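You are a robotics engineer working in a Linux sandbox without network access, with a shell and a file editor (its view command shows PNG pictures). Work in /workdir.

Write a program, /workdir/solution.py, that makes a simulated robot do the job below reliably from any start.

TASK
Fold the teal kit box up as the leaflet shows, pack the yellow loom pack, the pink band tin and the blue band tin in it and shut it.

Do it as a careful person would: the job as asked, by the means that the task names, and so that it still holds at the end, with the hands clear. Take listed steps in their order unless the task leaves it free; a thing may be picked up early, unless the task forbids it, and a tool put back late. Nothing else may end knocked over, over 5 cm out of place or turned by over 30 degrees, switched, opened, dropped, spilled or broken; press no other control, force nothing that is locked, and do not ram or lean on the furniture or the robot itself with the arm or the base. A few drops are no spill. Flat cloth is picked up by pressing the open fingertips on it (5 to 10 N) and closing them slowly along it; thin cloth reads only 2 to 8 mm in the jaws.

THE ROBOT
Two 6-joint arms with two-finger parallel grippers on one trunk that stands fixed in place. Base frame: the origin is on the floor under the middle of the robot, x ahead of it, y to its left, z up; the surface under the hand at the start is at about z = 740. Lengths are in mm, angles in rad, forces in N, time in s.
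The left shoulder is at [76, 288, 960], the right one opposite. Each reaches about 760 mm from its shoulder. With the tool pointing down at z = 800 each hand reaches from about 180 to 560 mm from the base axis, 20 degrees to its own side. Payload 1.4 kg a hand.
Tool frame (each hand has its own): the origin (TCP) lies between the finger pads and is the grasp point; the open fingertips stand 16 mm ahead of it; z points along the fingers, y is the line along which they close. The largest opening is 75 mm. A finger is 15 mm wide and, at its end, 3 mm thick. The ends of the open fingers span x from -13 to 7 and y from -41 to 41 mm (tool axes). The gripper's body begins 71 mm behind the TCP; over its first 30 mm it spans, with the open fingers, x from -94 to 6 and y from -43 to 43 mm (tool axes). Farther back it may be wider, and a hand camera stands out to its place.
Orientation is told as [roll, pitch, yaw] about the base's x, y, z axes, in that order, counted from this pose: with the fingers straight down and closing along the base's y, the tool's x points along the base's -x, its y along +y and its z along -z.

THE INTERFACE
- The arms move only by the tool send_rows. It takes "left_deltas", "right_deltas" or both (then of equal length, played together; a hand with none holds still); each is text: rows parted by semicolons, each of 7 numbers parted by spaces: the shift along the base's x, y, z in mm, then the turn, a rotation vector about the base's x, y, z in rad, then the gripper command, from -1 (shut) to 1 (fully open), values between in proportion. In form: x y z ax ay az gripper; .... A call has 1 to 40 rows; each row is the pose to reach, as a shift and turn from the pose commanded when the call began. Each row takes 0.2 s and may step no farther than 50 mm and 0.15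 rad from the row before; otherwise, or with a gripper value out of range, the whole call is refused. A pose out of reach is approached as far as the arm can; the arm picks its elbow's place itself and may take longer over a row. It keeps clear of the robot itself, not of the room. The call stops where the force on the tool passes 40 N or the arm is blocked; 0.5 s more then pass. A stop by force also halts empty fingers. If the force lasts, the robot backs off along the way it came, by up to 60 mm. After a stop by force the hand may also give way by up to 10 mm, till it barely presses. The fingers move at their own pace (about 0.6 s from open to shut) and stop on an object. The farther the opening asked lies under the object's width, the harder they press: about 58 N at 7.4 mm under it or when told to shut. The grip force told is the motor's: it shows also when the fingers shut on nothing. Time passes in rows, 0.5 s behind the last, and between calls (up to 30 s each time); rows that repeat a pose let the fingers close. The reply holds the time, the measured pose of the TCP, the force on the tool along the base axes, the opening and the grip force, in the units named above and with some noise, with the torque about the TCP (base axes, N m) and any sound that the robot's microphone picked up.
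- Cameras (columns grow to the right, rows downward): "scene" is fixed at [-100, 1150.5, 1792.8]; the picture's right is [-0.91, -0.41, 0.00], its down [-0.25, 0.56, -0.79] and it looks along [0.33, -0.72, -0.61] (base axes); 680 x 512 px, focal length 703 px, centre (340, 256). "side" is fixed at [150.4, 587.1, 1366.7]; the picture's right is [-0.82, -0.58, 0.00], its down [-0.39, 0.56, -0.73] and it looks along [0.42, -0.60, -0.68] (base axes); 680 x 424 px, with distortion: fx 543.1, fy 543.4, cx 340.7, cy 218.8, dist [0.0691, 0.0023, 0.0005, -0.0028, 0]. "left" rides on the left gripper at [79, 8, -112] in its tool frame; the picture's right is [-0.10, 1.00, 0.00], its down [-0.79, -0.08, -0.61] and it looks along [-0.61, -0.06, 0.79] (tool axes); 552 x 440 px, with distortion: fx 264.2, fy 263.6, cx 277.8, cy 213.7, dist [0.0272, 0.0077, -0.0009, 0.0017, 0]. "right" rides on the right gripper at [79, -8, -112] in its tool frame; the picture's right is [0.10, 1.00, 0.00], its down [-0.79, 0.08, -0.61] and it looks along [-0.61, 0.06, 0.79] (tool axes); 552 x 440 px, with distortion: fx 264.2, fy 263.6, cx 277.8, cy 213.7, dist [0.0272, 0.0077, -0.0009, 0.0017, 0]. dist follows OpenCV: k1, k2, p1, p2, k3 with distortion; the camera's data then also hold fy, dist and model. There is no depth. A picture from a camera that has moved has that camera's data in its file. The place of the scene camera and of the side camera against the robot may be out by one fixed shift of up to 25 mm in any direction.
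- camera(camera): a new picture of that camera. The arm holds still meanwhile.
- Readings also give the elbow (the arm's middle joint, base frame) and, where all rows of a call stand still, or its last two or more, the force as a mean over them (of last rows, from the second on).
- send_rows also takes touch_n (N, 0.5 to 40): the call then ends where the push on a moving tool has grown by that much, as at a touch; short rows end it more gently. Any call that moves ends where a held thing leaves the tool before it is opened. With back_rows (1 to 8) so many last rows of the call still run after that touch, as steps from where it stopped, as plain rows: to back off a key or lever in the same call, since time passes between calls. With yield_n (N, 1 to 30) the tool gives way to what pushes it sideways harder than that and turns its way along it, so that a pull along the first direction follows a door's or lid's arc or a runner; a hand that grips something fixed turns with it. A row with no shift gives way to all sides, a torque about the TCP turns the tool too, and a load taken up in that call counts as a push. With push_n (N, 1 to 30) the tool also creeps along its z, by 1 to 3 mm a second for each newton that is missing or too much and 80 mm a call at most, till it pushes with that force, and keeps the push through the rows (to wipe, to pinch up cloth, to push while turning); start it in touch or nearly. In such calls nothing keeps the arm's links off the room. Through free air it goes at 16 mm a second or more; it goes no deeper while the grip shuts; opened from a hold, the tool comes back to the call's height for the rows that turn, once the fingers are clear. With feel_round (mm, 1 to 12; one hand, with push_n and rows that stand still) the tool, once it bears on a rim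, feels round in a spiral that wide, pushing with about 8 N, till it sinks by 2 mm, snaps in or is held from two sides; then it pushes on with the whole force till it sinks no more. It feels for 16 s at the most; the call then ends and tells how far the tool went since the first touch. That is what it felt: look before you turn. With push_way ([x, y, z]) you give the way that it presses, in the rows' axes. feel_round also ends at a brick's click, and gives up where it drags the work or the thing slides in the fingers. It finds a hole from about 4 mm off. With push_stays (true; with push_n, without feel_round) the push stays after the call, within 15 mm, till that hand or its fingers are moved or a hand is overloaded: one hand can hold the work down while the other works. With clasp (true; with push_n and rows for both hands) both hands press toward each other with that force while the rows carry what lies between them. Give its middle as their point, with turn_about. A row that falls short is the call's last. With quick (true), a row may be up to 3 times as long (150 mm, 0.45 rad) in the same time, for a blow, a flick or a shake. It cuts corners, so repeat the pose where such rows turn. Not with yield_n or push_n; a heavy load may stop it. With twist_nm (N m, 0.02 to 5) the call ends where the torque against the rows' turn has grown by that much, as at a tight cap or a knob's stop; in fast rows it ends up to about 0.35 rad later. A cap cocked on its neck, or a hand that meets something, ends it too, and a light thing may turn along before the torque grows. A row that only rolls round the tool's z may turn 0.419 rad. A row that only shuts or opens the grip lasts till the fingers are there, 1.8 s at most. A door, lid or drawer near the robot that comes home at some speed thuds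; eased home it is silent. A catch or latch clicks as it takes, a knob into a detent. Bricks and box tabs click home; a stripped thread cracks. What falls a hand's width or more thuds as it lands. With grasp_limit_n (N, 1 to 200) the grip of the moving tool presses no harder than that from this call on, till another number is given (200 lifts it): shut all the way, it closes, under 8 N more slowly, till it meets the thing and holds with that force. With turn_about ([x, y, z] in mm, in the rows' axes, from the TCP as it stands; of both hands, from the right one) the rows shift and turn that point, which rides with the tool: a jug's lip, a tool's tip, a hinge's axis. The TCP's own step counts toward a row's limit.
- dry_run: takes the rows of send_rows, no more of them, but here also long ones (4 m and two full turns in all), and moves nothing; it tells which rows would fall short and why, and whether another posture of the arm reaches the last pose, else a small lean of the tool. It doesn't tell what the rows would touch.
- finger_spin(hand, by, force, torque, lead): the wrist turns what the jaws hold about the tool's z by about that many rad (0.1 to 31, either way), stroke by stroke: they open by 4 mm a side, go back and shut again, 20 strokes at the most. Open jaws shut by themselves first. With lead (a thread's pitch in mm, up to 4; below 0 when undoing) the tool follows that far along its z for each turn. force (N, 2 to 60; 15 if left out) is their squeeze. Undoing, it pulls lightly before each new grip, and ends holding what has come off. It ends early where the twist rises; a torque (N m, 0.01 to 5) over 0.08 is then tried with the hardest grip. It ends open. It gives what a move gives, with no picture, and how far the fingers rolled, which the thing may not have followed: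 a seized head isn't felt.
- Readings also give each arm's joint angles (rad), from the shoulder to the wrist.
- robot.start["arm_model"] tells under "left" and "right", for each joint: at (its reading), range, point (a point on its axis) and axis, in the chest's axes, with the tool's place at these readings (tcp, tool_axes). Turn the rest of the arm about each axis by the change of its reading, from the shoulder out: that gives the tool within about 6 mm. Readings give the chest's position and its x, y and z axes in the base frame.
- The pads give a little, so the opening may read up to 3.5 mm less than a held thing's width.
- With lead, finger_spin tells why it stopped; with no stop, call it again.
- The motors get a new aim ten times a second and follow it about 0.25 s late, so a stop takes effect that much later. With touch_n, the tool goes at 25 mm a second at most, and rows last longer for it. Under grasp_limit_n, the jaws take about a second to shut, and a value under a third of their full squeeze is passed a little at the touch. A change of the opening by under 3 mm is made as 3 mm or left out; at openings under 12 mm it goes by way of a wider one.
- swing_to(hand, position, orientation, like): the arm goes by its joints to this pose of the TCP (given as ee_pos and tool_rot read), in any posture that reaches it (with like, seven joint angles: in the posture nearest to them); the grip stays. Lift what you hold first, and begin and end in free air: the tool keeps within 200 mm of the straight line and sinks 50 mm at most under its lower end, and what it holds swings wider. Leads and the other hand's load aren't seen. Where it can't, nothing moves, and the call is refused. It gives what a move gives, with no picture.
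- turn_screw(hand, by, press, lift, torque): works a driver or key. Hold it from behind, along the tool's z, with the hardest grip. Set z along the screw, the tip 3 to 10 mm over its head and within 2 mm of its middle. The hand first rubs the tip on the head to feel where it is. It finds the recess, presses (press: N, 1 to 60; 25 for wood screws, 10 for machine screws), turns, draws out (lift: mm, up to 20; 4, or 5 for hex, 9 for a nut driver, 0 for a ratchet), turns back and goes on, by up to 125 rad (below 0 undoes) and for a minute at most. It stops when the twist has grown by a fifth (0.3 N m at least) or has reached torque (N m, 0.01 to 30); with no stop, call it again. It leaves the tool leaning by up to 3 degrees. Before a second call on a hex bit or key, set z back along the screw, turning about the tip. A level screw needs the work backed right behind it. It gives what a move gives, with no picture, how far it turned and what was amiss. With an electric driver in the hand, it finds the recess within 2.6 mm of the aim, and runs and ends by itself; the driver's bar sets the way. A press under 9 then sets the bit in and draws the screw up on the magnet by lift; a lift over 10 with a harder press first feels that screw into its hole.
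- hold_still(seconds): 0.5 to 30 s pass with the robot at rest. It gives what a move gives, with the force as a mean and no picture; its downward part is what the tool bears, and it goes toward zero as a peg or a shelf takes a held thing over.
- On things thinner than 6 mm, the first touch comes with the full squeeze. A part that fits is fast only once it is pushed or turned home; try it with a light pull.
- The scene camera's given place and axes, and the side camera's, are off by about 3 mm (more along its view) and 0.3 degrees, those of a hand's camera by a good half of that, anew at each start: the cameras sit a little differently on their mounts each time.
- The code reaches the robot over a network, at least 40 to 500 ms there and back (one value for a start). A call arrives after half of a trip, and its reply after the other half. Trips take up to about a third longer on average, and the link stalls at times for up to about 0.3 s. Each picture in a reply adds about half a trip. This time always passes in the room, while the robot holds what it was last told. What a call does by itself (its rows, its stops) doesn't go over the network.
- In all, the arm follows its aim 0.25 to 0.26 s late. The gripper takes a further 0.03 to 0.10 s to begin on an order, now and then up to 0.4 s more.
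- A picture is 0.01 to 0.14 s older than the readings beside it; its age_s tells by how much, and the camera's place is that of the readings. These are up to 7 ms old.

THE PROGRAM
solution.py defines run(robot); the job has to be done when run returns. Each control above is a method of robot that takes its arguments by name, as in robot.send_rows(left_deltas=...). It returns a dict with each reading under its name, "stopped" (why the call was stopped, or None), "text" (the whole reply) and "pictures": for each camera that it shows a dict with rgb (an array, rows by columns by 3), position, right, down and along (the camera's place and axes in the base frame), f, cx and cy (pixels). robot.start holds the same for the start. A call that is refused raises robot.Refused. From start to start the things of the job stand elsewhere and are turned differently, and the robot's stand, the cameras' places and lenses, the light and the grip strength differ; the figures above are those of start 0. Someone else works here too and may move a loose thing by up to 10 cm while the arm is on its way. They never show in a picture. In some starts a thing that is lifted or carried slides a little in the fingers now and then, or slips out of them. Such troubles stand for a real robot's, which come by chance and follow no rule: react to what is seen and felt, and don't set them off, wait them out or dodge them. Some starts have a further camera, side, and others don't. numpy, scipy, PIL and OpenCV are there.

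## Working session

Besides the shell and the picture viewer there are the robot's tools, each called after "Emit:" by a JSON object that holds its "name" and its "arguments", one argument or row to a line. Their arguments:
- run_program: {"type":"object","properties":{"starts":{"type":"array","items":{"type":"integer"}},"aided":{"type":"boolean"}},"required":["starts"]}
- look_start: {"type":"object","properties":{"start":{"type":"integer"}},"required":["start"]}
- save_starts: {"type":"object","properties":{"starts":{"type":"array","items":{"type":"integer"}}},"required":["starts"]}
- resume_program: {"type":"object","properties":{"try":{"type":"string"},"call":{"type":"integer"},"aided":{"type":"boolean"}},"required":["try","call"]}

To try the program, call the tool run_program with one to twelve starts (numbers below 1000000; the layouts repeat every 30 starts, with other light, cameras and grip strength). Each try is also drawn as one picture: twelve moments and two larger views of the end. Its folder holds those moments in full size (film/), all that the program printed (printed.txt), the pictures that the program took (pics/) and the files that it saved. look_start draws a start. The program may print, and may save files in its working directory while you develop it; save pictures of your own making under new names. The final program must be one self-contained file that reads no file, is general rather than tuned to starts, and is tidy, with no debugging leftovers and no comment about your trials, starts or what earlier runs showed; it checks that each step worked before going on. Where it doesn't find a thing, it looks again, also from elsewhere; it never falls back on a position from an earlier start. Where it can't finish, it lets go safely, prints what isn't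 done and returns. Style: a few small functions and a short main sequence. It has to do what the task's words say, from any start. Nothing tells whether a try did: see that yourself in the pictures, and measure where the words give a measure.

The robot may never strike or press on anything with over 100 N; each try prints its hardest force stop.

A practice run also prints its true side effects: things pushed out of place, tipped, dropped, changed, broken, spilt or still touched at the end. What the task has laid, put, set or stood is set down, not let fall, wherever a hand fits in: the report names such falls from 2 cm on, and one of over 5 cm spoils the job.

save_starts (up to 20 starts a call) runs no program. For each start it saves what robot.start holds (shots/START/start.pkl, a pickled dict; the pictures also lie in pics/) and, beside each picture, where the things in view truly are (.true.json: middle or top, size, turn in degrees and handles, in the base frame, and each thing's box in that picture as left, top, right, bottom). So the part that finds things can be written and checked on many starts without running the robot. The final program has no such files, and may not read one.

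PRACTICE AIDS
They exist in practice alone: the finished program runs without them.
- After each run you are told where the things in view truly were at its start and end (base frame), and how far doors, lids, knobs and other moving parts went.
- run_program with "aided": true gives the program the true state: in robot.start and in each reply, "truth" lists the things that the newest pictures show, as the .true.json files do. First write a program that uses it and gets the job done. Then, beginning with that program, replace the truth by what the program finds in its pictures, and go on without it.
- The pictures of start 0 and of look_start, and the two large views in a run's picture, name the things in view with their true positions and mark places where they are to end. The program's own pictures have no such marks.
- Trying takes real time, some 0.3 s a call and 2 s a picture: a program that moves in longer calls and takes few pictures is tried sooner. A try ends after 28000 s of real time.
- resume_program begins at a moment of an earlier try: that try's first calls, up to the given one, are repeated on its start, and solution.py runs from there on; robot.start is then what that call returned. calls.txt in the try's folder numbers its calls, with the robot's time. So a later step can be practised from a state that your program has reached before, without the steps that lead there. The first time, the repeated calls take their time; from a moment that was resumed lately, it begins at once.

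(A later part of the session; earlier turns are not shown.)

```bash
cd /workdir && cat src/f_sides.py
```

```text
# ---------------------------------------------------------------- the ears and the side walls

BEHIND = hand(175, 100, 60, 0, 35, 20), hand(140, 100, 50, 0, 42, 14), hand(62, 90, 44, 0, 50, 3)


def fold_back_ear(rig, side):
    """Sweeps the ear round against its wall, with the fingertip low so that the wall stays up."""
    sweep = [hand(x, y, z, 0, out, front) for x, y, z, out, front in (
        (175, 105, 60, 35, 20), (104, 105, 14, 46, 16), (105, 74, 13, 46, 16), (115, 54, 11, 44, 18), (115, 36, 11, 42, 20),
        (103, 20, 10, 40, 30), (86, 12, 9, 34, 40), (66, 15, 9, 26, 45), (52, 26, 9, 22, 45))]
    clear = hand(47, 12, 14, 0, 22, 45), hand(65, 0, 65, 0, 25, 40)
    rig.move(side, (hand(185, 0, 70, 45, 35, 15), 0, FREE), *sweep[:2], step=25, wait=0)
    rig.move(side, *sweep[2:6], step=10)
    if rig.tip(side)[1, 3] < 35:
        rig.move(side, *sweep[6:], step=10, wait=0)
    else:
        # The ear of a wall that leans forward digs into the flap. The last push leans the wall back.
        rig.move(side, sweep[3], hand(150, 50, 60, 0, 40, 25), hand(130, 0, 70, 0, 35, 35), *clear[::-1], step=15, wait=0)
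    rig.move(side, (hand(47, 38, 9, 0, 22, 45), None, (0, 1, 0)), step=10, wait=2)
    rig.move(side, (clear[0], None, FREE), clear[1], step=15, wait=0)
    rig.folds["back ear", side] = 88
    look(rig, side, ("back ear", side))
    if rig.folds["back ear", side] < 30:
        raise Trouble("a back ear did not come round")
    rig.folds["back ear", side] = 88


def fold_front_ear(rig, side):
    """Sweeps the ear round against the wall that the other hand holds."""
    sweep = [hand(x, y, z, yaw, 36, front) for x, y, z, yaw, front in (
        (160, -60, 80, 70, 8), (135, -97, 55, 70, 0), (112, -95, 22, 70, 0), (114, -55, 22, 70, 4), (112, -36, 22, 70, 8),
        (101, -22, 22, 70, 12), (84, -15, 22, 72, 12), (64, -17, 22, 76, 12), (49, -25, 22, 80, 8), (42, -36, 22, 84, 5))]
    rig.move(side, (sweep[0], 0, FREE), *sweep[1:3], step=25, wait=0)
    rig.move(side, *sweep[3:-1], (sweep[-1], None, (-1, -2.5, 0)), step=10, wait=2)
    rig.move(side, (hand(44, -20, 30, 80, 36, 12), None, FREE), hand(70, -15, 75, 70, 36, 12), step=15, wait=0)
    rig.folds["front ear", side] = 88


def push_back_wall(rig, side, force):
    """Pushes the back wall upright from behind: while it leans back, its ear holds the side wall's top up."""
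    rig.move(side, (hand(*READY), 0, FREE), *BEHIND, step=25, wait=0)
    rig.move(side, hand(62, 66, 44, 0, 50, 3), (hand(62, 58, 44, 0, 50, 3), None, (0, -force, 0)), step=6)


def leave_back_wall(rig, side):
    rig.move(side, (BEHIND[-1], None, FREE), *BEHIND[-2::-1], hand(*READY), step=25, wait=0)


def inner_tip(x, z, out, width=0, inward=0, up=0):
    """A hand astride a side wall, given by the place of its inner fingertip."""
    return hand(x, -4, z, 0, out, 31) @ shift(0, -width / 2), width, (-inward, 0, up)


def outer_tip(x, z, out, width, inward=0, up=0):
    return hand(x, -4, z, 0, out, 31) @ shift(0, width / 2), width, (-inward, 0, up)


def raise_side(rig, side):
    """Tilts the box to get a finger under a flat side flap, raises that and turns its end over the ears."""
    def under(wall, top):
        """A point of the inner wall's underside at these angles of the creases."""
        return (85.7 + 50 * cos(wall) + 4.7 * cos(wall + top / 2) + 30 * cos(wall + top),
                0.75 + 50 * sin(wall) + 4.7 * sin(wall + top / 2) + 30 * sin(wall + top))

    grip = rig.aim(-side)
    rig.move(side, inner_tip(205, 70, 35), inner_tip(205, 12, 45), step=25, wait=0)
    rig.move(-side, (grip, None, FREE), shift(85, 0, 6) @ ry(5) @ shift(-85) @ grip, step=8)
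    rig.move(side, inner_tip(178, 12, 45), step=10, wait=0)
    rig.move(-side, grip, (grip, None, (0, 0, -15)), step=8)
    rig.move(side, inner_tip(165, 25, 45), inner_tip(*under(30, 18), 45, 0, 0.5, 0.5),
             inner_tip(*under(50, 28), 42, 0, 1), inner_tip(*under(70, 35), 35, 0, 1.3))
    rig.move(side, inner_tip(*under(88, 45), 30, 36, 1.5, -0.5), inner_tip(*under(91, 70), 30, 54, 1, -1.5),
             inner_tip(53, 50, 30, 45, 0.5, -2), step=10, wait=0)
    rig.folds.update({("outer", side): 60, ("top", side): 44, ("inner", side): 66})


def raise_side_again(rig, side):
    """Pushes a wall that has sprung open upright with one finger, and its end down with the other."""
    rig.move(side, outer_tip(175, 70, 40, 75), outer_tip(140, 18, 45, 75), step=25, wait=0)
    rig.move(side, outer_tip(105, 24, 45, 75, 0.5), outer_tip(89, 26, 45, 75, 1.5), outer_tip(89, 26, 36, 60, 1.5, -0.5),
             outer_tip(89, 25, 28, 48, 1, -1.5), step=8, wait=0)


def pinch_side(rig, side):
    """Pinches the double wall together over the ears and shears it down, so that its tabs enter their slots."""
    grip, rig.heard = rig.aim(-side), ""
    rig.move(side, inner_tip(55, 35, 20, 36, 0, -2), inner_tip(64, 24, 8, 24, 0, -1.5), step=10)
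    pinch = (outer_tip(87, 22, -3, 17), outer_tip(87, 22, 4, 12, up=0.5), outer_tip(86.5, 22, 12, 0, up=0.5),
             outer_tip(84, 22, 0, 0, up=-2))
    rig.together({side: pinch, -side: [(grip, None, (0, 0, -force)) for force in (6, 6, 6, 15)]}, step=6, wait=2)
    if not 4 < rig.arms[side].opening < 7.5:
        raise Trouble("a side wall did not roll over")
    rig.box = rig.box @ shift(side * (rig.tip(side)[0, 3] - 83.3))
    if rig.box[1, 3] > 175:
        carry(rig, spot(385, 160, 8), side)
    lean = -16
    rig.move(side, outer_tip(84, 22, lean, 0, up=-5), step=6, wait=2)
    for farther in (-24, -28, -32) if side == RIGHT else ():
        if "click" in rig.heard or not rig.attempt(side, outer_tip(84, 22, farther, 0, up=-13.5), step=6, wait=2):
            break
        lean = farther
    rig.move(side, outer_tip(84, 22, lean, 0), inner_tip(76, 22, lean + 4, 18 - lean / 2), inner_tip(71, 26, 0, 26),
             inner_tip(71, 70, 5, 26), step=15, wait=0)
    if "click" not in rig.heard:
        look(rig, side, ("outer", side))
        if rig.folds["outer", side] < 80:
            raise Trouble("a side wall sprang open")


def lock_side(rig, side):
    """Presses on the top of a double wall till its tabs click into the floor; the other hand lets go."""
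    def tip(z, force=0):
        return shift(83, 0, z) @ rz(30 if side == RIGHT else 0) @ hand(yaw=90, front=26), 0, (0, 0, -force)

    rig.move(side, tip(80), tip(60), step=20, wait=0)
    rig.move(side, tip(53), tip(53, 14), step=4)
    if "click" not in rig.heard:
        let_go(rig)
    if "click" not in rig.heard:
        push_back_wall(rig, -side, 3.5)
        rig.move(side, tip(53, 5), tip(53, 14), tip(53, 5), tip(53, 24))
        leave_back_wall(rig, -side)
    lift_off(rig, side)
    rig.move(side, hand(*READY), step=30, wait=0)
    if "click" not in rig.heard:
        raise Trouble("the tabs of a side wall did not click")
    rig.folds.update({"back": 90, ("outer", side): 90, ("top", side): 90, ("inner", side): 90})
```

```bash
cd /workdir && cat src/a_core.py src/d_hands.py
```

```text
"""Folds the teal kit box, packs the loom pack and the two tins in it and shuts it.

Lengths are in mm and angles in degrees, except for joint angles and rotation vectors (rad).
The box frame lies under the middle of the box's floor: x to the right, y toward the lid, z up.
Hand poses are those of the point between the fingertips, written for the right hand in the box
frame; for the left hand they are mirrored.
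"""
import re

import cv2
import numpy as np
from numpy.linalg import inv, norm
from scipy.ndimage import map_coordinates
from scipy.optimize import least_squares
from scipy.spatial.transform import Rotation

LEFT, RIGHT = -1, 1
NAME = {LEFT: "left", RIGHT: "right"}
TABLE = 740.0
CARD = 1.5
FREE = (0, 0, 0)


class Trouble(Exception):
    """A step did not work."""


# ---------------------------------------------------------------- poses

def pose(turn=(0, 0, 0), at=(0, 0, 0)):
    matrix = np.eye(4)
    matrix[:3, :3] = cv2.Rodrigues(np.array(turn, float))[0]
    matrix[:3, 3] = at
    return matrix


def shift(x=0, y=0, z=0):
    return pose(at=(x, y, z))


def rx(angle):
    return pose((np.radians(angle), 0, 0))


def ry(angle):
    return pose((0, np.radians(angle), 0))


def rz(angle):
    return pose((0, 0, np.radians(angle)))


def sin(angle):
    return np.sin(np.radians(angle))


def cos(angle):
    return np.cos(np.radians(angle))


def heading(frame):
    return np.degrees(np.arctan2(frame[1, 0], frame[0, 0]))


def apply(frame, points):
    return np.asarray(points) @ frame[:3, :3].T + frame[:3, 3]


def difference(a, b):
    """The shift and the rotation vector that lead from pose a to pose b."""
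    return b[:3, 3] - a[:3, 3], Rotation.from_matrix(b[:3, :3] @ a[:3, :3].T).as_rotvec()


def blend(a, b, share):
    way, turn = difference(a, b)
    return shift(*(a[:3, 3] + way * share)) @ pose(turn * share) @ shift(*-a[:3, 3]) @ a


def steps(a, b, longest, widest):
    way, turn = difference(a, b)
    return int(max(norm(way) / longest, norm(turn) / widest)) + 1


def hand(x=0, y=0, z=0, yaw=0, out=0, front=0):
    """A hand pose. At yaw 0 the camera is in front and the fingers close along x; at 90 it is
    on the outer side. The hand's body leans outward by `out` and to the front by `front`."""
    return shift(x, y, z) @ ry(out) @ rx(front) @ rz(yaw + 90) @ ry(180)


def back(target, distance):
    """The same pose, drawn back along the fingers."""
    return target @ shift(0, 0, -distance)


def mirrored(side, target):
    return np.diag([side, 1, 1, 1.0]) @ target @ np.diag([1, side, 1, 1.0])


TIP = shift(0, 0, 16)


# ---------------------------------------------------------------- the arms

class Arm:
    """One arm's kinematics, its calibration and what it was last told."""

    JOINTS = [0, 1, 3, 4, 5, 6]
    STIFFNESS = np.array([80, 80, 80, 10, 10, 10.0])
    FRICTION = np.array([0.18, 0.42, 0.35, 0.055, 0.048, 0.042])
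    FARTHEST = 110  # with its command much farther off than this, the arm counts as blocked
    # How far joint zeros, the arm's base and its camera's mount may lie from their stated places.
    SPREAD = np.r_[np.radians([1.5, 1, 1, 4, 3, 3, 0.6, 0.9, 3]), 30, 30, 6, np.radians([0.2] * 3), [1.3] * 3]

    def __init__(self, side, start):
        self.side, self.name = side, NAME[side]
        model, chest = start["arm_model"][self.name], np.array(start["chest position"])
        self.home, self.range, points, axes = (np.array(model[key])[self.JOINTS]
                                               for key in ("at", "range", "point", "axis"))
        self.points, self.axes = points + chest, axes / norm(axes, axis=1)[:, None]
        self.tool = pose(Rotation.from_matrix(np.array(model["tool_axes"]).T).as_rotvec(), model["tcp"] + chest)
        self.error, self.sightings = np.zeros(18), []
        self.drift, self.told, self.adrift = np.zeros(6), 75.0, False
        self.read(start)
        self.rest(self.reading)

    def chain(self, q):
        """The TCP's pose at joint angles q, and each joint's place and axis."""
        frame, points, axes = np.eye(4), [], []
        for point, axis, angle in zip(self.points, self.axes, q - self.home):
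            points.append(apply(frame, point))
            axes.append(frame[:3, :3] @ axis)
            joint = pose(axis * angle)
            joint[:3, 3] = point - joint[:3, :3] @ point
            frame = frame @ joint
        return frame @ self.tool, np.array(points), np.array(axes)

    def solve(self, target, q):
        """Joint angles near q for a TCP pose, and by how much they miss it."""
        for _ in range(40):
            tcp, points, axes = self.chain(q)
            way, turn = difference(tcp, target)
            miss = np.r_[way, 200 * turn]
            if norm(miss) < 0.03:
                break
            jacobian = np.hstack([np.cross(axes, tcp[:3, 3] - points), 200 * axes]).T
            change = np.linalg.solve(jacobian.T @ jacobian + 25 * np.eye(6), jacobian.T @ miss)
            q = q + change * min(1, 0.4 / np.abs(change).max())
        return q, norm(miss)

    def base(self, error=None):
        error = self.error if error is None else error
        return shift(350, 0, TABLE) @ pose(error[6:9], error[9:12]) @ shift(-350, 0, -TABLE)

    def tcp(self, q, error=None):
        """Where the TCP truly is when the joints read q."""
        error = self.error if error is None else error
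        return self.base(error) @ self.chain(q + error[:6])[0]

    def tip(self):
        return self.tcp(self.q) @ TIP

    def reach(self, tip, q, margin=0.01):
        """Joint readings near q that bring the fingertips to a pose, or None."""
        q, miss = self.solve(inv(self.base()) @ tip @ inv(TIP), q + self.error[:6])
        q = q - self.error[:6]
        inside = np.all(q > self.range[:, 0] + margin) and np.all(q < self.range[:, 1] - margin)
        return q if miss < 1 and inside else None

    def levers(self, q):
        """Joint torques per newton at the fingertips."""
        tcp, points, axes = self.chain(q)
        return np.cross(axes, (tcp @ TIP)[:3, 3] - points) / 1000

    def lag(self, q, push):
        """How far the soft joints must be told beyond q to rest there and push so hard."""
        return (self.levers(q) @ push + self.drift * self.FRICTION) / self.STIFFNESS

    def plan(self, tip, push):
        """Works out the TCP pose to command for the next row."""
        q = self.reach(tip, self.goal)
        if q is None:
            raise Trouble(f"the {self.name} hand cannot reach far enough")
        self.drift = np.clip(self.drift + (q - self.goal) / 0.003, -1, 1)
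        self.goal, self.aim, self.push = q, tip, push
        tcp = self.chain(q)[0]
        for _ in range(3):
            self.planned = self.chain(q + self.lag(q, push))[0]
            push = push * min(1, self.FARTHEST / norm(difference(tcp, self.planned)[0] + 1e-6))

    def words(self, command, width):
        """A row as the robot takes it."""
        return " ".join(f"{v:.4f}" for v in np.r_[(*difference(self.command, command), width / 37.5 - 1)])

    def read(self, reply):
        turn = Rotation.from_euler("xyz", reply[self.name + "_tool_rot"]).as_rotvec()
        self.reading = pose(turn, reply[self.name + "_ee_pos"]) @ ry(180)
        self.q = self.solve(self.reading, np.array(reply[self.name + "_joint angles"])[self.JOINTS])[0]
        self.opening = reply[self.name + "_grip_width"]

    def rest(self, command):
        """Drops what was planned: the next move starts from where the hand is."""
        self.command = self.planned = command
        self.goal, self.aim, self.push, self.width = self.q, self.tip(), np.zeros(3), self.told

    def learn(self, mount, camera):
        """Refits the calibration with one more true pose of the hand's camera; returns the worst misfit."""
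        self.sightings.append((self.q, mount, camera))

        def misfit(scaled):
            error, parts = scaled * self.SPREAD, [scaled]
            for q, mount, camera in self.sightings:
                to_tip = inv(mount) @ TIP
                way, turn = difference(self.camera(q, mount, error) @ to_tip, camera @ to_tip)
                parts += [way, 220 * turn]
            return np.concatenate(parts)

        fit = least_squares(misfit, self.error / self.SPREAD, loss="soft_l1", f_scale=2, max_nfev=8)
        self.correct(fit.x * self.SPREAD)
        return np.abs(fit.fun[18:]).max()

    def correct(self, error):
        self.error = error
        self.aim = self.tcp(self.goal) @ TIP

    def camera(self, q, mount, error=None):
        error = self.error if error is None else error
        return self.tcp(q, error) @ mount @ pose(error[12:15], error[15:])


def leg(arms, goals, step):
    """The rows that lead the arms to their goals: in each, a TCP command and an opening for each arm."""
    goals = dict(zip(arms, goals))
    count = max(max(steps(arm.aim, target, step, 0.1), int(abs(width - arm.width) / 13) + 1, int(norm(push - arm.push) / 2.6) + 1)
                for arm, (target, width, push) in goals.items())
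    for left in range(count, 0, -1):
        for arm, (target, width, push) in goals.items():
            arm.width += (width - arm.width) / left
            arm.plan(blend(arm.aim, target, 1 / left), arm.push + (push - arm.push) / left)
        yield {arm: (arm.planned, arm.width) for arm in arms}


def spaced(rows):
    """The same rows, with more put in where a step would be longer than the robot allows."""
    last, fine = {arm: arm.command for arm in rows[0]}, []
    for row in rows:
        parts = max(steps(last[arm], command, 48, 0.145) for arm, (command, _) in row.items())
        fine += [{arm: (blend(last[arm], command, part / parts), width) for arm, (command, width) in row.items()}
                 for part in range(1, parts + 1)]
        last = {arm: command for arm, (command, _) in row.items()}
    return fine


class Rig:
    """The robot, and what is known of the job: the box's pose and folds, the station where it is folded,
    the hand that holds it, the sounds heard, the places of the goods and which of them the right hand carries."""

    def __init__(self, robot):
        self.robot = robot
        self.arms = {side: Arm(side, robot.start) for side in NAME}
        self.box, self.folds, self.station = np.eye(4), {}, None
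        self.holder, self.heard = None, ""
        self.places, self.load, self.lifted, self.goods_edge = {}, None, set(), 0

    def aim(self, side):
        return mirrored(side, inv(self.box) @ self.arms[side].aim)

    def tip(self, side):
        return mirrored(side, inv(self.box) @ self.arms[side].tip())

    def move(self, side, *keys, step=12, wait=1, **options):
        """Leads a hand through keys: each a pose, or (pose, opening) or (pose, opening, push)."""
        self.together({side: keys}, step, wait, **options)

    def attempt(self, side, *keys, **options):
        """A move that may be out of reach; tells whether it was made."""
        try:
            self.move(side, *keys, **options)
        except Trouble:
            return False
        return True

    def together(self, keys, step=12, wait=1, **options):
        """The same for one or both hands; they arrive at their keys at the same time."""
        arms = [self.arms[side] for side in keys]
        try:
            rows = [row for goals in zip(*keys.values()) for row in leg(arms, map(self.goal, arms, goals), step)]
            rows += rows[-1:] * wait
            while rows:
                rows = self.send(spaced(rows), options)
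        except Trouble:
            for arm in arms:
                arm.rest(arm.command)
            raise

    def goal(self, arm, key):
        """A key's pose, opening and push in the base frame; what it leaves out stays as it is."""
        target, width, push = (*key, None)[:3] if isinstance(key, tuple) else (key, None, None)
        return (self.box @ mirrored(arm.side, target), arm.width if width is None else min(width, 75),
                arm.push if push is None else self.box[:3, :3] @ np.multiply(push, (arm.side, 1, 1)))

    def send(self, rows, options):
        """Plays as many rows as one call takes; returns those that are left."""
        deltas = {arm.name + "_deltas": ";".join(arm.words(*row[arm]) for row in rows[:40]) for arm in rows[0]}
        if "fall short" in self.robot.dry_run(**deltas)["text"]:
            raise Trouble("a move would fall short")
        reply = self.robot.send_rows(**deltas, **options)
        self.heard += reply["text"]
        stop = re.search(r"row (\d+)", reply["stopped"] or "")
        played = min(int(stop[1]) if stop else 40, len(rows))
        for arm, order in rows[played - 1].items():
            arm.command, arm.told = order
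        orders = {arm: (arm.command, arm.told) for arm in self.arms.values()}
        for arm in orders:
            before = arm.reading
            arm.read(reply)
            if reply["stopped"]:
                arm.command, arm.adrift = arm.reading if arm in rows[0] else before, True
        if not reply["stopped"]:
            return rows[played:]
        # Card that slides out from between open fingers ends a call too; the move then simply goes on.
        if any(f"({arm.name} hand): the held thing left" in reply["stopped"] and arm.told > 2 for arm in rows[0]):
            return [{**orders, **row} for row in rows[played - 1:]]
        for arm in orders:
            arm.rest(arm.command)
        raise Trouble(reply["stopped"])

    def anchor(self, side):
        """After a stop the commanded pose is only roughly known: this sets it anew, in free air."""
        arm = self.arms[side]
        if arm.adrift:
            turn = Rotation.from_matrix((arm.command @ ry(180))[:3, :3]).as_euler("xyz")
            arm.read(self.robot.swing_to(hand=arm.name, position=arm.command[:3, 3].tolist(), orientation=turn.tolist(),
                                         like=np.insert(arm.q, 2, 0).tolist()))
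            arm.adrift = False

    def grasp(self, side, force=200):
        """Shuts the fingers with no more than that force; returns the opening."""
        self.move(side, (self.aim(side), 0), wait=3, grasp_limit_n=force)
        for _ in range(4):
            before = self.arms[side].opening
            self.move(side, self.aim(side), wait=0)
            if before - self.arms[side].opening < 0.5:
                break
        return self.arms[side].opening

    def view(self, camera):
        """A new picture of a hand's camera (given by its side) or of a fixed one (by name)."""
        name = NAME.get(camera, camera)
        if camera in NAME:
            self.anchor(camera)
        view = View(self.robot.camera(camera=name)["pictures"][name])
        if camera in NAME:
            arm = self.arms[camera]
            view.mount = inv(arm.reading) @ view.pose
            view.pose = arm.camera(arm.q, view.mount)
        return view


# ---------------------------------------------------------------- holding and moving the box

READY = (190, -25, 110, 50, 25, 12)


def lowest(target, width=0):
    """How far the lowest corner of the fingertips lies under the point between them."""
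    return -min((target[:3, :3] @ (x, y, 0))[2] for x in (-5, 6) for y in (-3 - width / 2, 3 + width / 2))


def on_card(target, width=0):
    return shift(z=CARD + lowest(target, width) - 1) @ target


def press(rig, target, width, force):
    """Sets the right hand's fingertips down and presses."""
    rig.move(RIGHT, (back(shift(z=35) @ target, 55), width, FREE), shift(z=12) @ target, step=30, wait=0)
    rig.move(RIGHT, target, (target, None, (0, 0, -1.5)), (target, None, (0, 0, -force)), step=5)


def press_on(rig, x, y):
    """Holds flat card down with two fingertips, the right hand leaning out of the other's way."""
    turn = np.interp(rig.box[:2, 3].sum(), (500, 620), (0, -25))
    press(rig, on_card(shift(x, y) @ rz(turn) @ hand(yaw=90, out=38), 64), 64, 18)


def lift_off(rig, *sides):
    rig.together({side: [(rig.aim(side), None, FREE), shift(z=12) @ rig.aim(side),
                         back(shift(z=45) @ rig.aim(side), 25)] for side in sides}, step=25, wait=0)


def drag(rig, goal, sides=(LEFT, RIGHT), force=5):
    """Slides the open blank to a new place under the fingertips; they keep in front of a lid that stands."""
    starts, ends = {}, {}
    far = 1.5 if rig.folds.get("back", 0) > 60 else np.clip((rig.box[0, 3] - 290) / 100, 0, 1)
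    for side in sides:
        turned = seen_from(rig, side, spot(0, 0)) @ hand(yaw=75, out=28, front=12 * far)
        turned[:3, 3] = 0
        place = (112 - side * np.interp(rig.box[1, 3], (90, 170), (30, 0)), 25 - 35 * far, 0)
        starts[side] = shift(*place) @ on_card(turned)
        ends[side] = shift(*apply(seen_from(rig, side, goal), place)) @ on_card(turned)
    rig.together({side: [(back(at, 70), 0, FREE), shift(z=12) @ at] for side, at in starts.items()}, step=30, wait=0)
    rig.together({side: [at, (at, None, (0, 0, -1.5)), (at, None, (0, 0, -force))] for side, at in starts.items()}, step=5)
    keys = {}
    for side in sides:
        way, off = ends[side][:3, 3] - starts[side][:3, 3], rig.tip(side)[:3, 3] - starts[side][:3, 3]
        off, push = shift(*off[:2]), force * (0.36 * way / max(norm(way), 5) - (0, 0, 1))
        keys[side] = [(off @ starts[side], None, push), off @ ends[side]]
    rig.together(keys, step=12)
    rig.box = goal
    for side in sides:
        rig.arms[side].aim = rig.arms[side].tip()
    lift_off(rig, *sides)


def free_blank(rig):
    """The goods' board may lie on the blank's flap: holds the board and draws the blank away from it."""
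    find_goods(rig, *GOODS)
    first, middle, last = sorted((place[:2, 3] for place in rig.places.values()), key=lambda at: at[1])
    across = (last - first)[::-1] * (48, -48) / norm(last - first)
    beside = min((at + way for at in (first, middle, last) for way in (across, -across)),
                 key=lambda at: at[1] + 2 * max(abs(at[0] - 385), 65))

    for _ in range(3):
        gap = apply(rig.box, SAMPLES[:, 0])[:, 1].min() - last[1]
        if gap > 72:
            rig.goods_edge = last[1]
            return stand_aside(rig, RIGHT)
        press(rig, inv(rig.box) @ spot(*beside) @ hand(z=BOARD + 3, front=15), 0, 2.5)
        drag(rig, shift(0, 92 - gap) @ rig.box, [LEFT], 17)
        lift_off(rig, RIGHT)
        look(rig, LEFT)
    raise Trouble("the flat box did not come free of the board")


def bring(rig, goal, near=20):
    """Drags the blank till it is seen to lie near the goal."""
    for _ in range(3):
        if steps(rig.box, goal, near, near / 200) == 1:
            break
        drag(rig, goal)
        look(rig, LEFT)


def clamp(rig, side, grip):
    """Shuts the fingers on the front wall and presses the box on the table."""
    rig.move(side, (grip, 0), (grip, None, FREE), wait=2)
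    if not 0.5 < rig.arms[side].opening < 3:
        raise Trouble("the front wall is not between the fingers")
    rig.move(side, (grip, None, (0, 0, -15)))
    rig.move(side, shift(0, (rig.tip(side) - grip)[1, 3]) @ grip, wait=0)
    rig.holder = side


def let_go(rig):
    side, rig.holder = rig.holder, None
    if side:
        aim = rig.aim(side)
        rig.move(side, (aim, None, FREE), (aim, rig.arms[side].opening + 18), aim, back(aim, 55), hand(*READY), step=20, wait=0)


def hold(rig, side, grip=hand(47, -51, 38, 90, 48)):
    """Takes the box by its upright front wall."""
    if rig.holder != side:
        let_go(rig)
        rig.move(-side, hand(*READY), step=30, wait=0)
        look(rig, side)
        rig.move(side, (back(shift(z=40) @ grip, 30), 30, FREE), back(grip, 35), grip, step=20, wait=0)
        clamp(rig, side, grip)


def carry(rig, goal, *helpers):
    """Moves the held box just clear of the table."""
    keys = {}
    for side in (rig.holder, *helpers):
        grip = rig.aim(side)
        moved = seen_from(rig, side, goal) @ grip
        keys[side] = [(grip, None, FREE), shift(z=3) @ grip, shift(z=3) @ moved, moved,
                      (moved, None, (0, 0, -15 * (side == rig.holder)))]
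    rig.together(keys, wait=2)
    rig.box = goal


def withdraw(rig):
    """After a trouble: the holding hand presses the box down again, the others draw back."""
    if rig.holder and rig.arms[rig.holder].opening < 0.5:
        rig.holder = None
    if rig.load and rig.arms[RIGHT].opening < GOODS[rig.load][3] - 8:
        rig.load = None
    for side, arm in rig.arms.items():
        aim = rig.aim(side)
        if side == rig.holder:
            rig.move(side, (shift(z=37 - aim[2, 3]) @ aim, 0, (0, 0, -15)))
        elif aim[2, 3] < 160:
            width = 0 if side == RIGHT and rig.load else arm.opening + 18
            rise = shift(z=max(85 - aim[2, 3], 20))
            rig.move(side, (aim, width, FREE), wait=1)
            if not rig.attempt(side, back(aim, 20), rise @ back(aim, 45), wait=0):
                rig.attempt(side, rise @ aim, wait=0)
    for side in NAME:
        if side != rig.holder:
            rig.attempt(side, hand(*READY), step=25, wait=0)
            stand_aside(rig, side)
```

```bash
cd /workdir && cat src/b_see.py src/c_survey.py
```

```text
# ---------------------------------------------------------------- the box's shape

def symmetric(half):
    return half + [(-x, y) for x, y in reversed(half)]


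def blank_panels():
    """For each panel of the flat blank: its parent, a point of its crease, its way out, its rim."""
    panels = {
        "floor": (None, (0, 0), (0, 1), symmetric([(85.7, -51), (85.7, 51)])),
        "front": ("floor", (0, -51), (0, -1), symmetric([(7.5, -94), (10.5, -101.2), (83.3, -101.2), (83.3, -51)])),
        "back": ("floor", (0, 51), (0, 1), symmetric([(83.3, 51), (83.3, 100), (77.2, 101)])),
        "lid": ("back", (0, 101), (0, 1), symmetric([(77.2, 101), (77.2, 200.6)])),
        "tuck": ("lid", (0, 200.6), (0, 1), symmetric([(72, 200.6), (72, 228), (65.6, 241.5), (52, 245.8)]))}
    ear = [(83.3, 53), (129.8, 56.7), (129.8, 83.8), (105, 98.3), (83.3, 99.6)]
    wing = [(77.2, 103.5), (86, 106), (96.4, 113), (107.5, 127), (118.5, 146), (118.5, 182), (77.2, 196.5)]
    for side in NAME:
        for name, parent, rim in (
                ("front ear", "front", [(x, -y) for x, y in ear]), ("back ear", "back", ear), ("wing", "lid", wing),
                ("outer", "floor", [(85.7, -52.6), (135.7, -52.6), (135.7, 52.6), (85.7, 52.6)]),
                ("top", ("outer", side), [(135.7, -48.8), (140.4, -48.6), (140.4, 48.6), (135.7, 48.8)]),
                ("inner", ("top", side), [(140.4, -48.6), (189, -45.7), (189, 45.7), (140.4, 48.6)])):
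            rim = [(side * x, y) for x, y in rim]
            panels[name, side] = parent, rim[0], (side, 0), rim
    return panels


def rim_samples(rim, spacing=3.0):
    """Points along a rim, each with the rim's direction and its outward normal."""
    rim = np.array(rim, float)
    sense = np.sign(cv2.contourArea(rim.astype(np.float32), True))
    for a, b in zip(rim, np.roll(rim, -1, 0)):
        along = (b - a) / norm(b - a)
        for t in np.linspace(0, 1, int(norm(b - a) / spacing) + 2)[:-1]:
            yield [*(a + t * (b - a)), 0], [*along, 0], [sense * along[1], -sense * along[0], 0]


PANELS = blank_panels()
RIMS = [np.array(list(rim_samples(panel[3]))) for panel in PANELS.values()]
OWNER = np.concatenate([np.full(len(rim), i) for i, rim in enumerate(RIMS)])
SAMPLES = np.concatenate(RIMS)


def panel_frames(folds):
    frames = {None: shift(z=CARD / 2)}
    for name, (parent, crease, way, _) in PANELS.items():
        turn = np.radians(folds.get(name, 0)) * np.array([way[1], -way[0], 0])
        frames[name] = frames[parent] @ shift(*crease) @ pose(turn) @ shift(*np.negative(crease))
    return np.array([frames[name] for name in PANELS])


def placed(frames, owner, points):
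    return np.einsum("nij,nj->ni", frames[owner, :3, :3], points) + frames[owner, :3, 3]


# ---------------------------------------------------------------- seeing the box

class View:
    """A picture with its camera. `card` is 1 on teal, -1 on the light table and 0 where unsure."""

    def __init__(self, picture):
        self.rgb = picture["rgb"].astype(np.float32)
        axes = np.array([picture["right"], picture["down"], picture["along"]]).T
        self.pose = pose(Rotation.from_matrix(axes).as_rotvec(), picture["position"])
        self.focal = np.array([picture["f"], picture.get("fy", picture["f"])])
        self.centre = np.array([picture["cx"], picture["cy"]])
        self.lens = picture.get("dist", np.zeros(5))
        smooth = cv2.GaussianBlur(self.rgb, (0, 0), 0.8) + 6
        cyan = smooth[..., 1:].mean(2)
        self.teal = (cyan - smooth[..., 0]) / (cyan + smooth[..., 0])
        light = np.clip((smooth[..., 0] - 70) / 25, 0, 1)
        self.card = np.clip((self.teal - 0.15) / 0.08, -light, 1)

    def project(self, points, camera=None):
        local = apply(inv(self.pose if camera is None else camera), points)
        depth = np.maximum(local[..., 2], 1)
        x, y = np.clip(local[..., 0] / depth, -3, 3), np.clip(local[..., 1] / depth, -3, 3)
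        k1, k2, p1, p2, k3 = self.lens
        r = x * x + y * y
        gain = 1 + r * (k1 + r * (k2 + r * k3))
        return np.stack([x * gain + 2 * p1 * x * y + p2 * (r + 2 * x * x),
                         y * gain + 2 * p2 * x * y + p1 * (r + 2 * y * y)], -1) * self.focal + self.centre


def pick(image, pixels, outside=0.0):
    return map_coordinates(image, [pixels[..., 1], pixels[..., 0]], order=1, cval=outside)


def beyond(name, folds):
    """Whether a panel moves with one of these folds."""
    return name is not None and (name in folds or beyond(PANELS[name][0], folds))


def filled(view, pixels, panels):
    """A mask of these panels, from the pixels of all rims."""
    mask = np.zeros(view.card.shape, np.uint8)
    for index in panels:
        cv2.fillPoly(mask, [np.int32(pixels[OWNER == index] * 8)], 1, shift=3)
    return mask


def cover(view, box, folds):
    """How much more card than table the picture shows where the box would be."""
    pixels = view.project(placed(box @ panel_frames(folds), OWNER, SAMPLES[:, 0]))
    return (view.card * filled(view, pixels, range(len(PANELS)))).sum()


def outline(view, box, folds, without=()):
    """The box's silhouette: for each point its panel, its place on that, its pixel and normal."""
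    shown = np.array([not beyond(name, without) for name in PANELS])
    frames = box @ panel_frames(folds)
    point, along, outward = SAMPLES[:, 0], SAMPLES[:, 1], SAMPLES[:, 2]
    at, ahead, outside, above = (view.project(placed(frames, OWNER, point + d)) for d in (0, along, outward, (0, 0, 1)))
    normal = (ahead - at)[:, ::-1] * (1, -1)
    normal /= norm(normal, axis=1)[:, None] + 1e-9
    normal *= np.sign(((outside - at) * normal).sum(1))[:, None]
    face = np.sign(((above - at) * normal).sum(1))[:, None] * CARD / 2
    mask = filled(view, at, np.flatnonzero(shown))
    at = at + face * (above - at)
    keep = np.all([pick(mask, at + d * normal, 1) == 0 for d in (2.5, 5)], 0) & shown[OWNER]
    return OWNER[keep], (point + face * (0, 0, 1))[keep], at[keep], normal[keep]


def agreement(view, box, folds):
    """How many points of the silhouette have card inside and table outside, less those reversed."""
    _, _, at, normal = outline(view, box, folds)
    return (pick(view.card, at - 3 * normal) - pick(view.card, at + 3 * normal)).sum() / 2


def search(view, box, folds, reach, turn, without=()):
    """The best pose of the box on the table within so many mm and degrees of the given one."""
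    while reach > 3:
        owner, points, at, normal = outline(view, box, folds, without)
        if len(owner) < 20:
            break
        some = np.linspace(0, len(owner) - 1, 150).astype(int)
        points = placed(panel_frames(folds), owner[some], points[some])
        count = 21 if reach > 40 else 9
        gap = 2 * reach / (count - 1) * view.focal[0] / norm(view.pose[:3, 3] - box[:3, 3])
        card = cv2.GaussianBlur(view.card, (0, 0), max(gap / 2.5, 1))
        steps = np.linspace(-reach, reach, count)
        ways = np.array([(x, y, 0) for x in steps for y in steps])
        best = []
        for angle in np.linspace(-turn, turn, count):
            pixels = view.project(apply(box @ rz(angle), points) + ways[:, None])
            across = normal[some] * max(gap * 0.6, 2.5)
            score = (pick(card, pixels - across) - pick(card, pixels + across)).sum(1)
            best.append((score.max(), angle, ways[score.argmax()]))
        _, angle, way = max(best, key=lambda each: each[0])
        box = shift(*way) @ box @ rz(angle)
        reach, turn = reach * 2.5 / (count - 1), turn * 3 / (count - 1)
    return box


def edges(view, at, normal, span):
    """Where the picture changes from card to table within `span` pixels of each point."""
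    steps = np.arange(-span - 3, span + 3.1, 0.5)
    line = at[:, None] + steps[:, None] * normal[:, None]
    teal, red = pick(view.teal, line, np.nan), pick(view.rgb[..., 0], line, np.nan)
    valid = (teal[:, :-12] - teal[:, 12:] > 0.15) & (red[:, 12:] > red[:, :-12] * 1.6 + 10) & (red[:, 12:] > 70)
    strength = np.nan_to_num(valid * (red[:, 7:-5] - red[:, 5:-7]))
    best = strength.argmax(1)
    ramp = np.take_along_axis(red, best[:, None] + np.arange(13), 1)
    low, high = ramp[:, :2].mean(1)[:, None], ramp[:, -2:].mean(1)[:, None]
    offset = steps[best] + 6.05 - 0.5 * np.clip((ramp - low) / (high - low + 1e-6), 0, 1).sum(1)
    return at + np.nan_to_num(offset)[:, None] * normal, (strength.max(1) > 8) & np.isfinite(offset)


def refine(view, box, folds, loose=(), camera_spread=(0.004, 1.2), box_spread=20.0):
    """Fits the camera's pose, the box's pose and the loose folds to the edges in the picture.
    Returns them with the number of edge points that agree."""
    spread = np.r_[np.repeat(camera_spread, 3), box_spread, box_spread, box_spread / 2, [15] * len(loose)]
    start, scaled, agreeing = view.pose, np.zeros(len(spread)), 0

    def state(scaled):
        x = scaled * spread
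        angles = {**folds, **{name: folds.get(name, 0) + d for name, d in zip(loose, x[9:])}}
        return start @ pose(x[:3], x[3:6]), box @ shift(x[6], x[7]) @ rz(x[8]), angles

    for span in (12, 7, 4, 2):
        view.pose, *shape = state(scaled)
        owner, points, at, normal = outline(view, *shape)
        target, found = edges(view, at, normal, span)
        if found.sum() < 25:
            agreeing = 0
            break
        owner, points, target, normal = owner[found], points[found], target[found], normal[found]

        def misfit(scaled):
            camera, place, angles = state(scaled)
            pixels = view.project(placed(place @ panel_frames(angles), owner, points), camera)
            off, soft = ((pixels - target) * normal).sum(1), max(span / 5, 0.5)
            return np.r_[np.sign(off) * np.sqrt(np.log1p((off / soft) ** 2)) * 0.4, scaled]

        fit = least_squares(misfit, scaled, method="lm", max_nfev=12 * len(scaled))
        scaled, agreeing = fit.x, int((np.abs(fit.fun[:len(owner)]) < 0.55).sum())
    view.pose = start
    return (*state(scaled), agreeing)


# ---------------------------------------------------------------- finding the blank

def spot(x, y, turn=0):
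    """A box frame at a place on the table, turned by so much from facing the robot."""
    return shift(x, y, TABLE) @ rz(turn - 90)


def seen_from(rig, side, frame):
    """Turns hand poses in another box frame into poses in the present one."""
    flip = np.diag([side, 1, 1, 1.0])
    return flip @ inv(rig.box) @ frame @ flip


def stand_aside(rig, *sides):
    keys = {}
    for side in sides:
        frame = spot(330, np.clip(rig.box[1, 3], 0, 200))
        keys[side] = [(seen_from(rig, side, frame) @ hand(260, -20, 170, 30, 5, 15), None, FREE)]
    rig.together(keys, step=40, wait=0)


def locate(rig, view, *loose, reach=110):
    """Finds the box anew in a picture and measures the loose folds; tells whether it is seen clearly."""
    fits = []
    for box in (rig.box, *(search(view, rig.box, rig.folds, reach, 25, without) for without in {(), loose})):
        folds = dict(rig.folds)
        for name in loose:
            folds[name] = max(range(-50, 140, 3), key=lambda angle: cover(view, box, {**folds, name: angle}))
        fits.append(refine(view, box, folds, loose))
    _, box, folds, agreeing = max(fits, key=lambda fit: fit[3])
    if DEBUG: print('agreeing', agreeing, end='')
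    if agreeing > 115:
        rig.box, rig.folds = box, folds
    return agreeing > 115


def look(rig, side, *loose):
    """Looks at the box with a hand's camera, if need be from a second place."""
    for place, reach in (((75, -40, 165, 25, 12, 20), 110), ((130, -20, 175, 45, 20, 20), 170)):
        frame = spot(np.clip(rig.box[0, 3], 365, 400), rig.box[1, 3])
        rig.move(side, (seen_from(rig, side, frame) @ hand(*place), 0, FREE), step=35, wait=2)
        if locate(rig, rig.view(side), *loose, reach=reach):
            return
    raise Trouble("the box is not seen clearly")


def find_blank(rig, views):
    """Takes the blank's rough pose from the picture that shows it best."""
    found = [(search(view, spot(360, 130), {}, 240, 60), view) for view in views]
    box, view = max(found, key=lambda each: agreement(each[1], each[0], {}))
    seen = agreement(view, box, {}) > 220
    rig.box = box if seen else spot(360, 130)
    return seen


def calibrate(rig, side):
    """Looks at the blank from several postures to learn where the hand truly is."""
    arm, misfit = rig.arms[side], 0
    frame = spot(np.clip(rig.box[0, 3] + 40, 365, 390), np.clip(rig.box[1, 3], 40, 160 if side == LEFT else 110))
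    for x, y, z, *turns in ((75, -40, 165, 25, 12, 20), (30, -30, 120, 0, 0, 15), (90, -20, 85, -10, 40, 5),
                            (30, 0, 70, 10, 0, 28), (60, -20, 110, 45, -5, 15), (110, 10, 80, 50, 25, 22),
                            (130, 30, 110, 90, 10, 10), (100, 0, 70, 90, 38, 10), (70, 20, 70, 70, 15, -8)):
        if not rig.attempt(side, (seen_from(rig, side, arm.base() @ frame) @ hand(x, y, z, *turns), 30), step=35, wait=2):
            continue
        view = rig.view(side)
        view.pose = rig.box @ inv(search(view, rig.box, {}, 40 if arm.sightings else 90, 10)) @ view.pose
        camera, _, _, agreeing = refine(view, rig.box, {}, camera_spread=(0.05, 15), box_spread=0.01)
        if agreeing > 110:
            misfit = arm.learn(view.mount, camera)
    stand_aside(rig, side)
    if DEBUG: print('calibrated', side, len(arm.sightings), round(misfit, 1))
    return len(arm.sightings) >= 6 and misfit < 12


def survey(rig):
    """Finds the blank and calibrates both arms on it; begins anew if it did not lie still meanwhile."""
    views = [View(picture) for picture in rig.robot.start["pictures"].values()]
    for _ in range(4):
        for arm in rig.arms.values():
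            arm.sightings = []
            arm.correct(np.zeros(18))
        seen = find_blank(rig, views)
        stand_aside(rig, LEFT, RIGHT)
        if seen and calibrate(rig, LEFT) and calibrate(rig, RIGHT):
            # The box was only roughly found: what both arms agree on as their offset is rather the box's.
            common = np.zeros(18)
            common[8:11] = np.mean([arm.error[8:11] for arm in rig.arms.values()], 0)
            rig.box = before = inv(rig.arms[LEFT].base(common)) @ rig.box
            for arm in rig.arms.values():
                arm.correct(arm.error - common)
            look(rig, LEFT)
            if DEBUG: print('still', difference(before, rig.box)[0])
            if steps(before, rig.box, 7, 0.05) == 1:
                return
        stand_aside(rig, LEFT, RIGHT)
        views = [rig.view(name) for name in rig.robot.start["pictures"]]
    raise Trouble("the flat box was not seen clearly")
```

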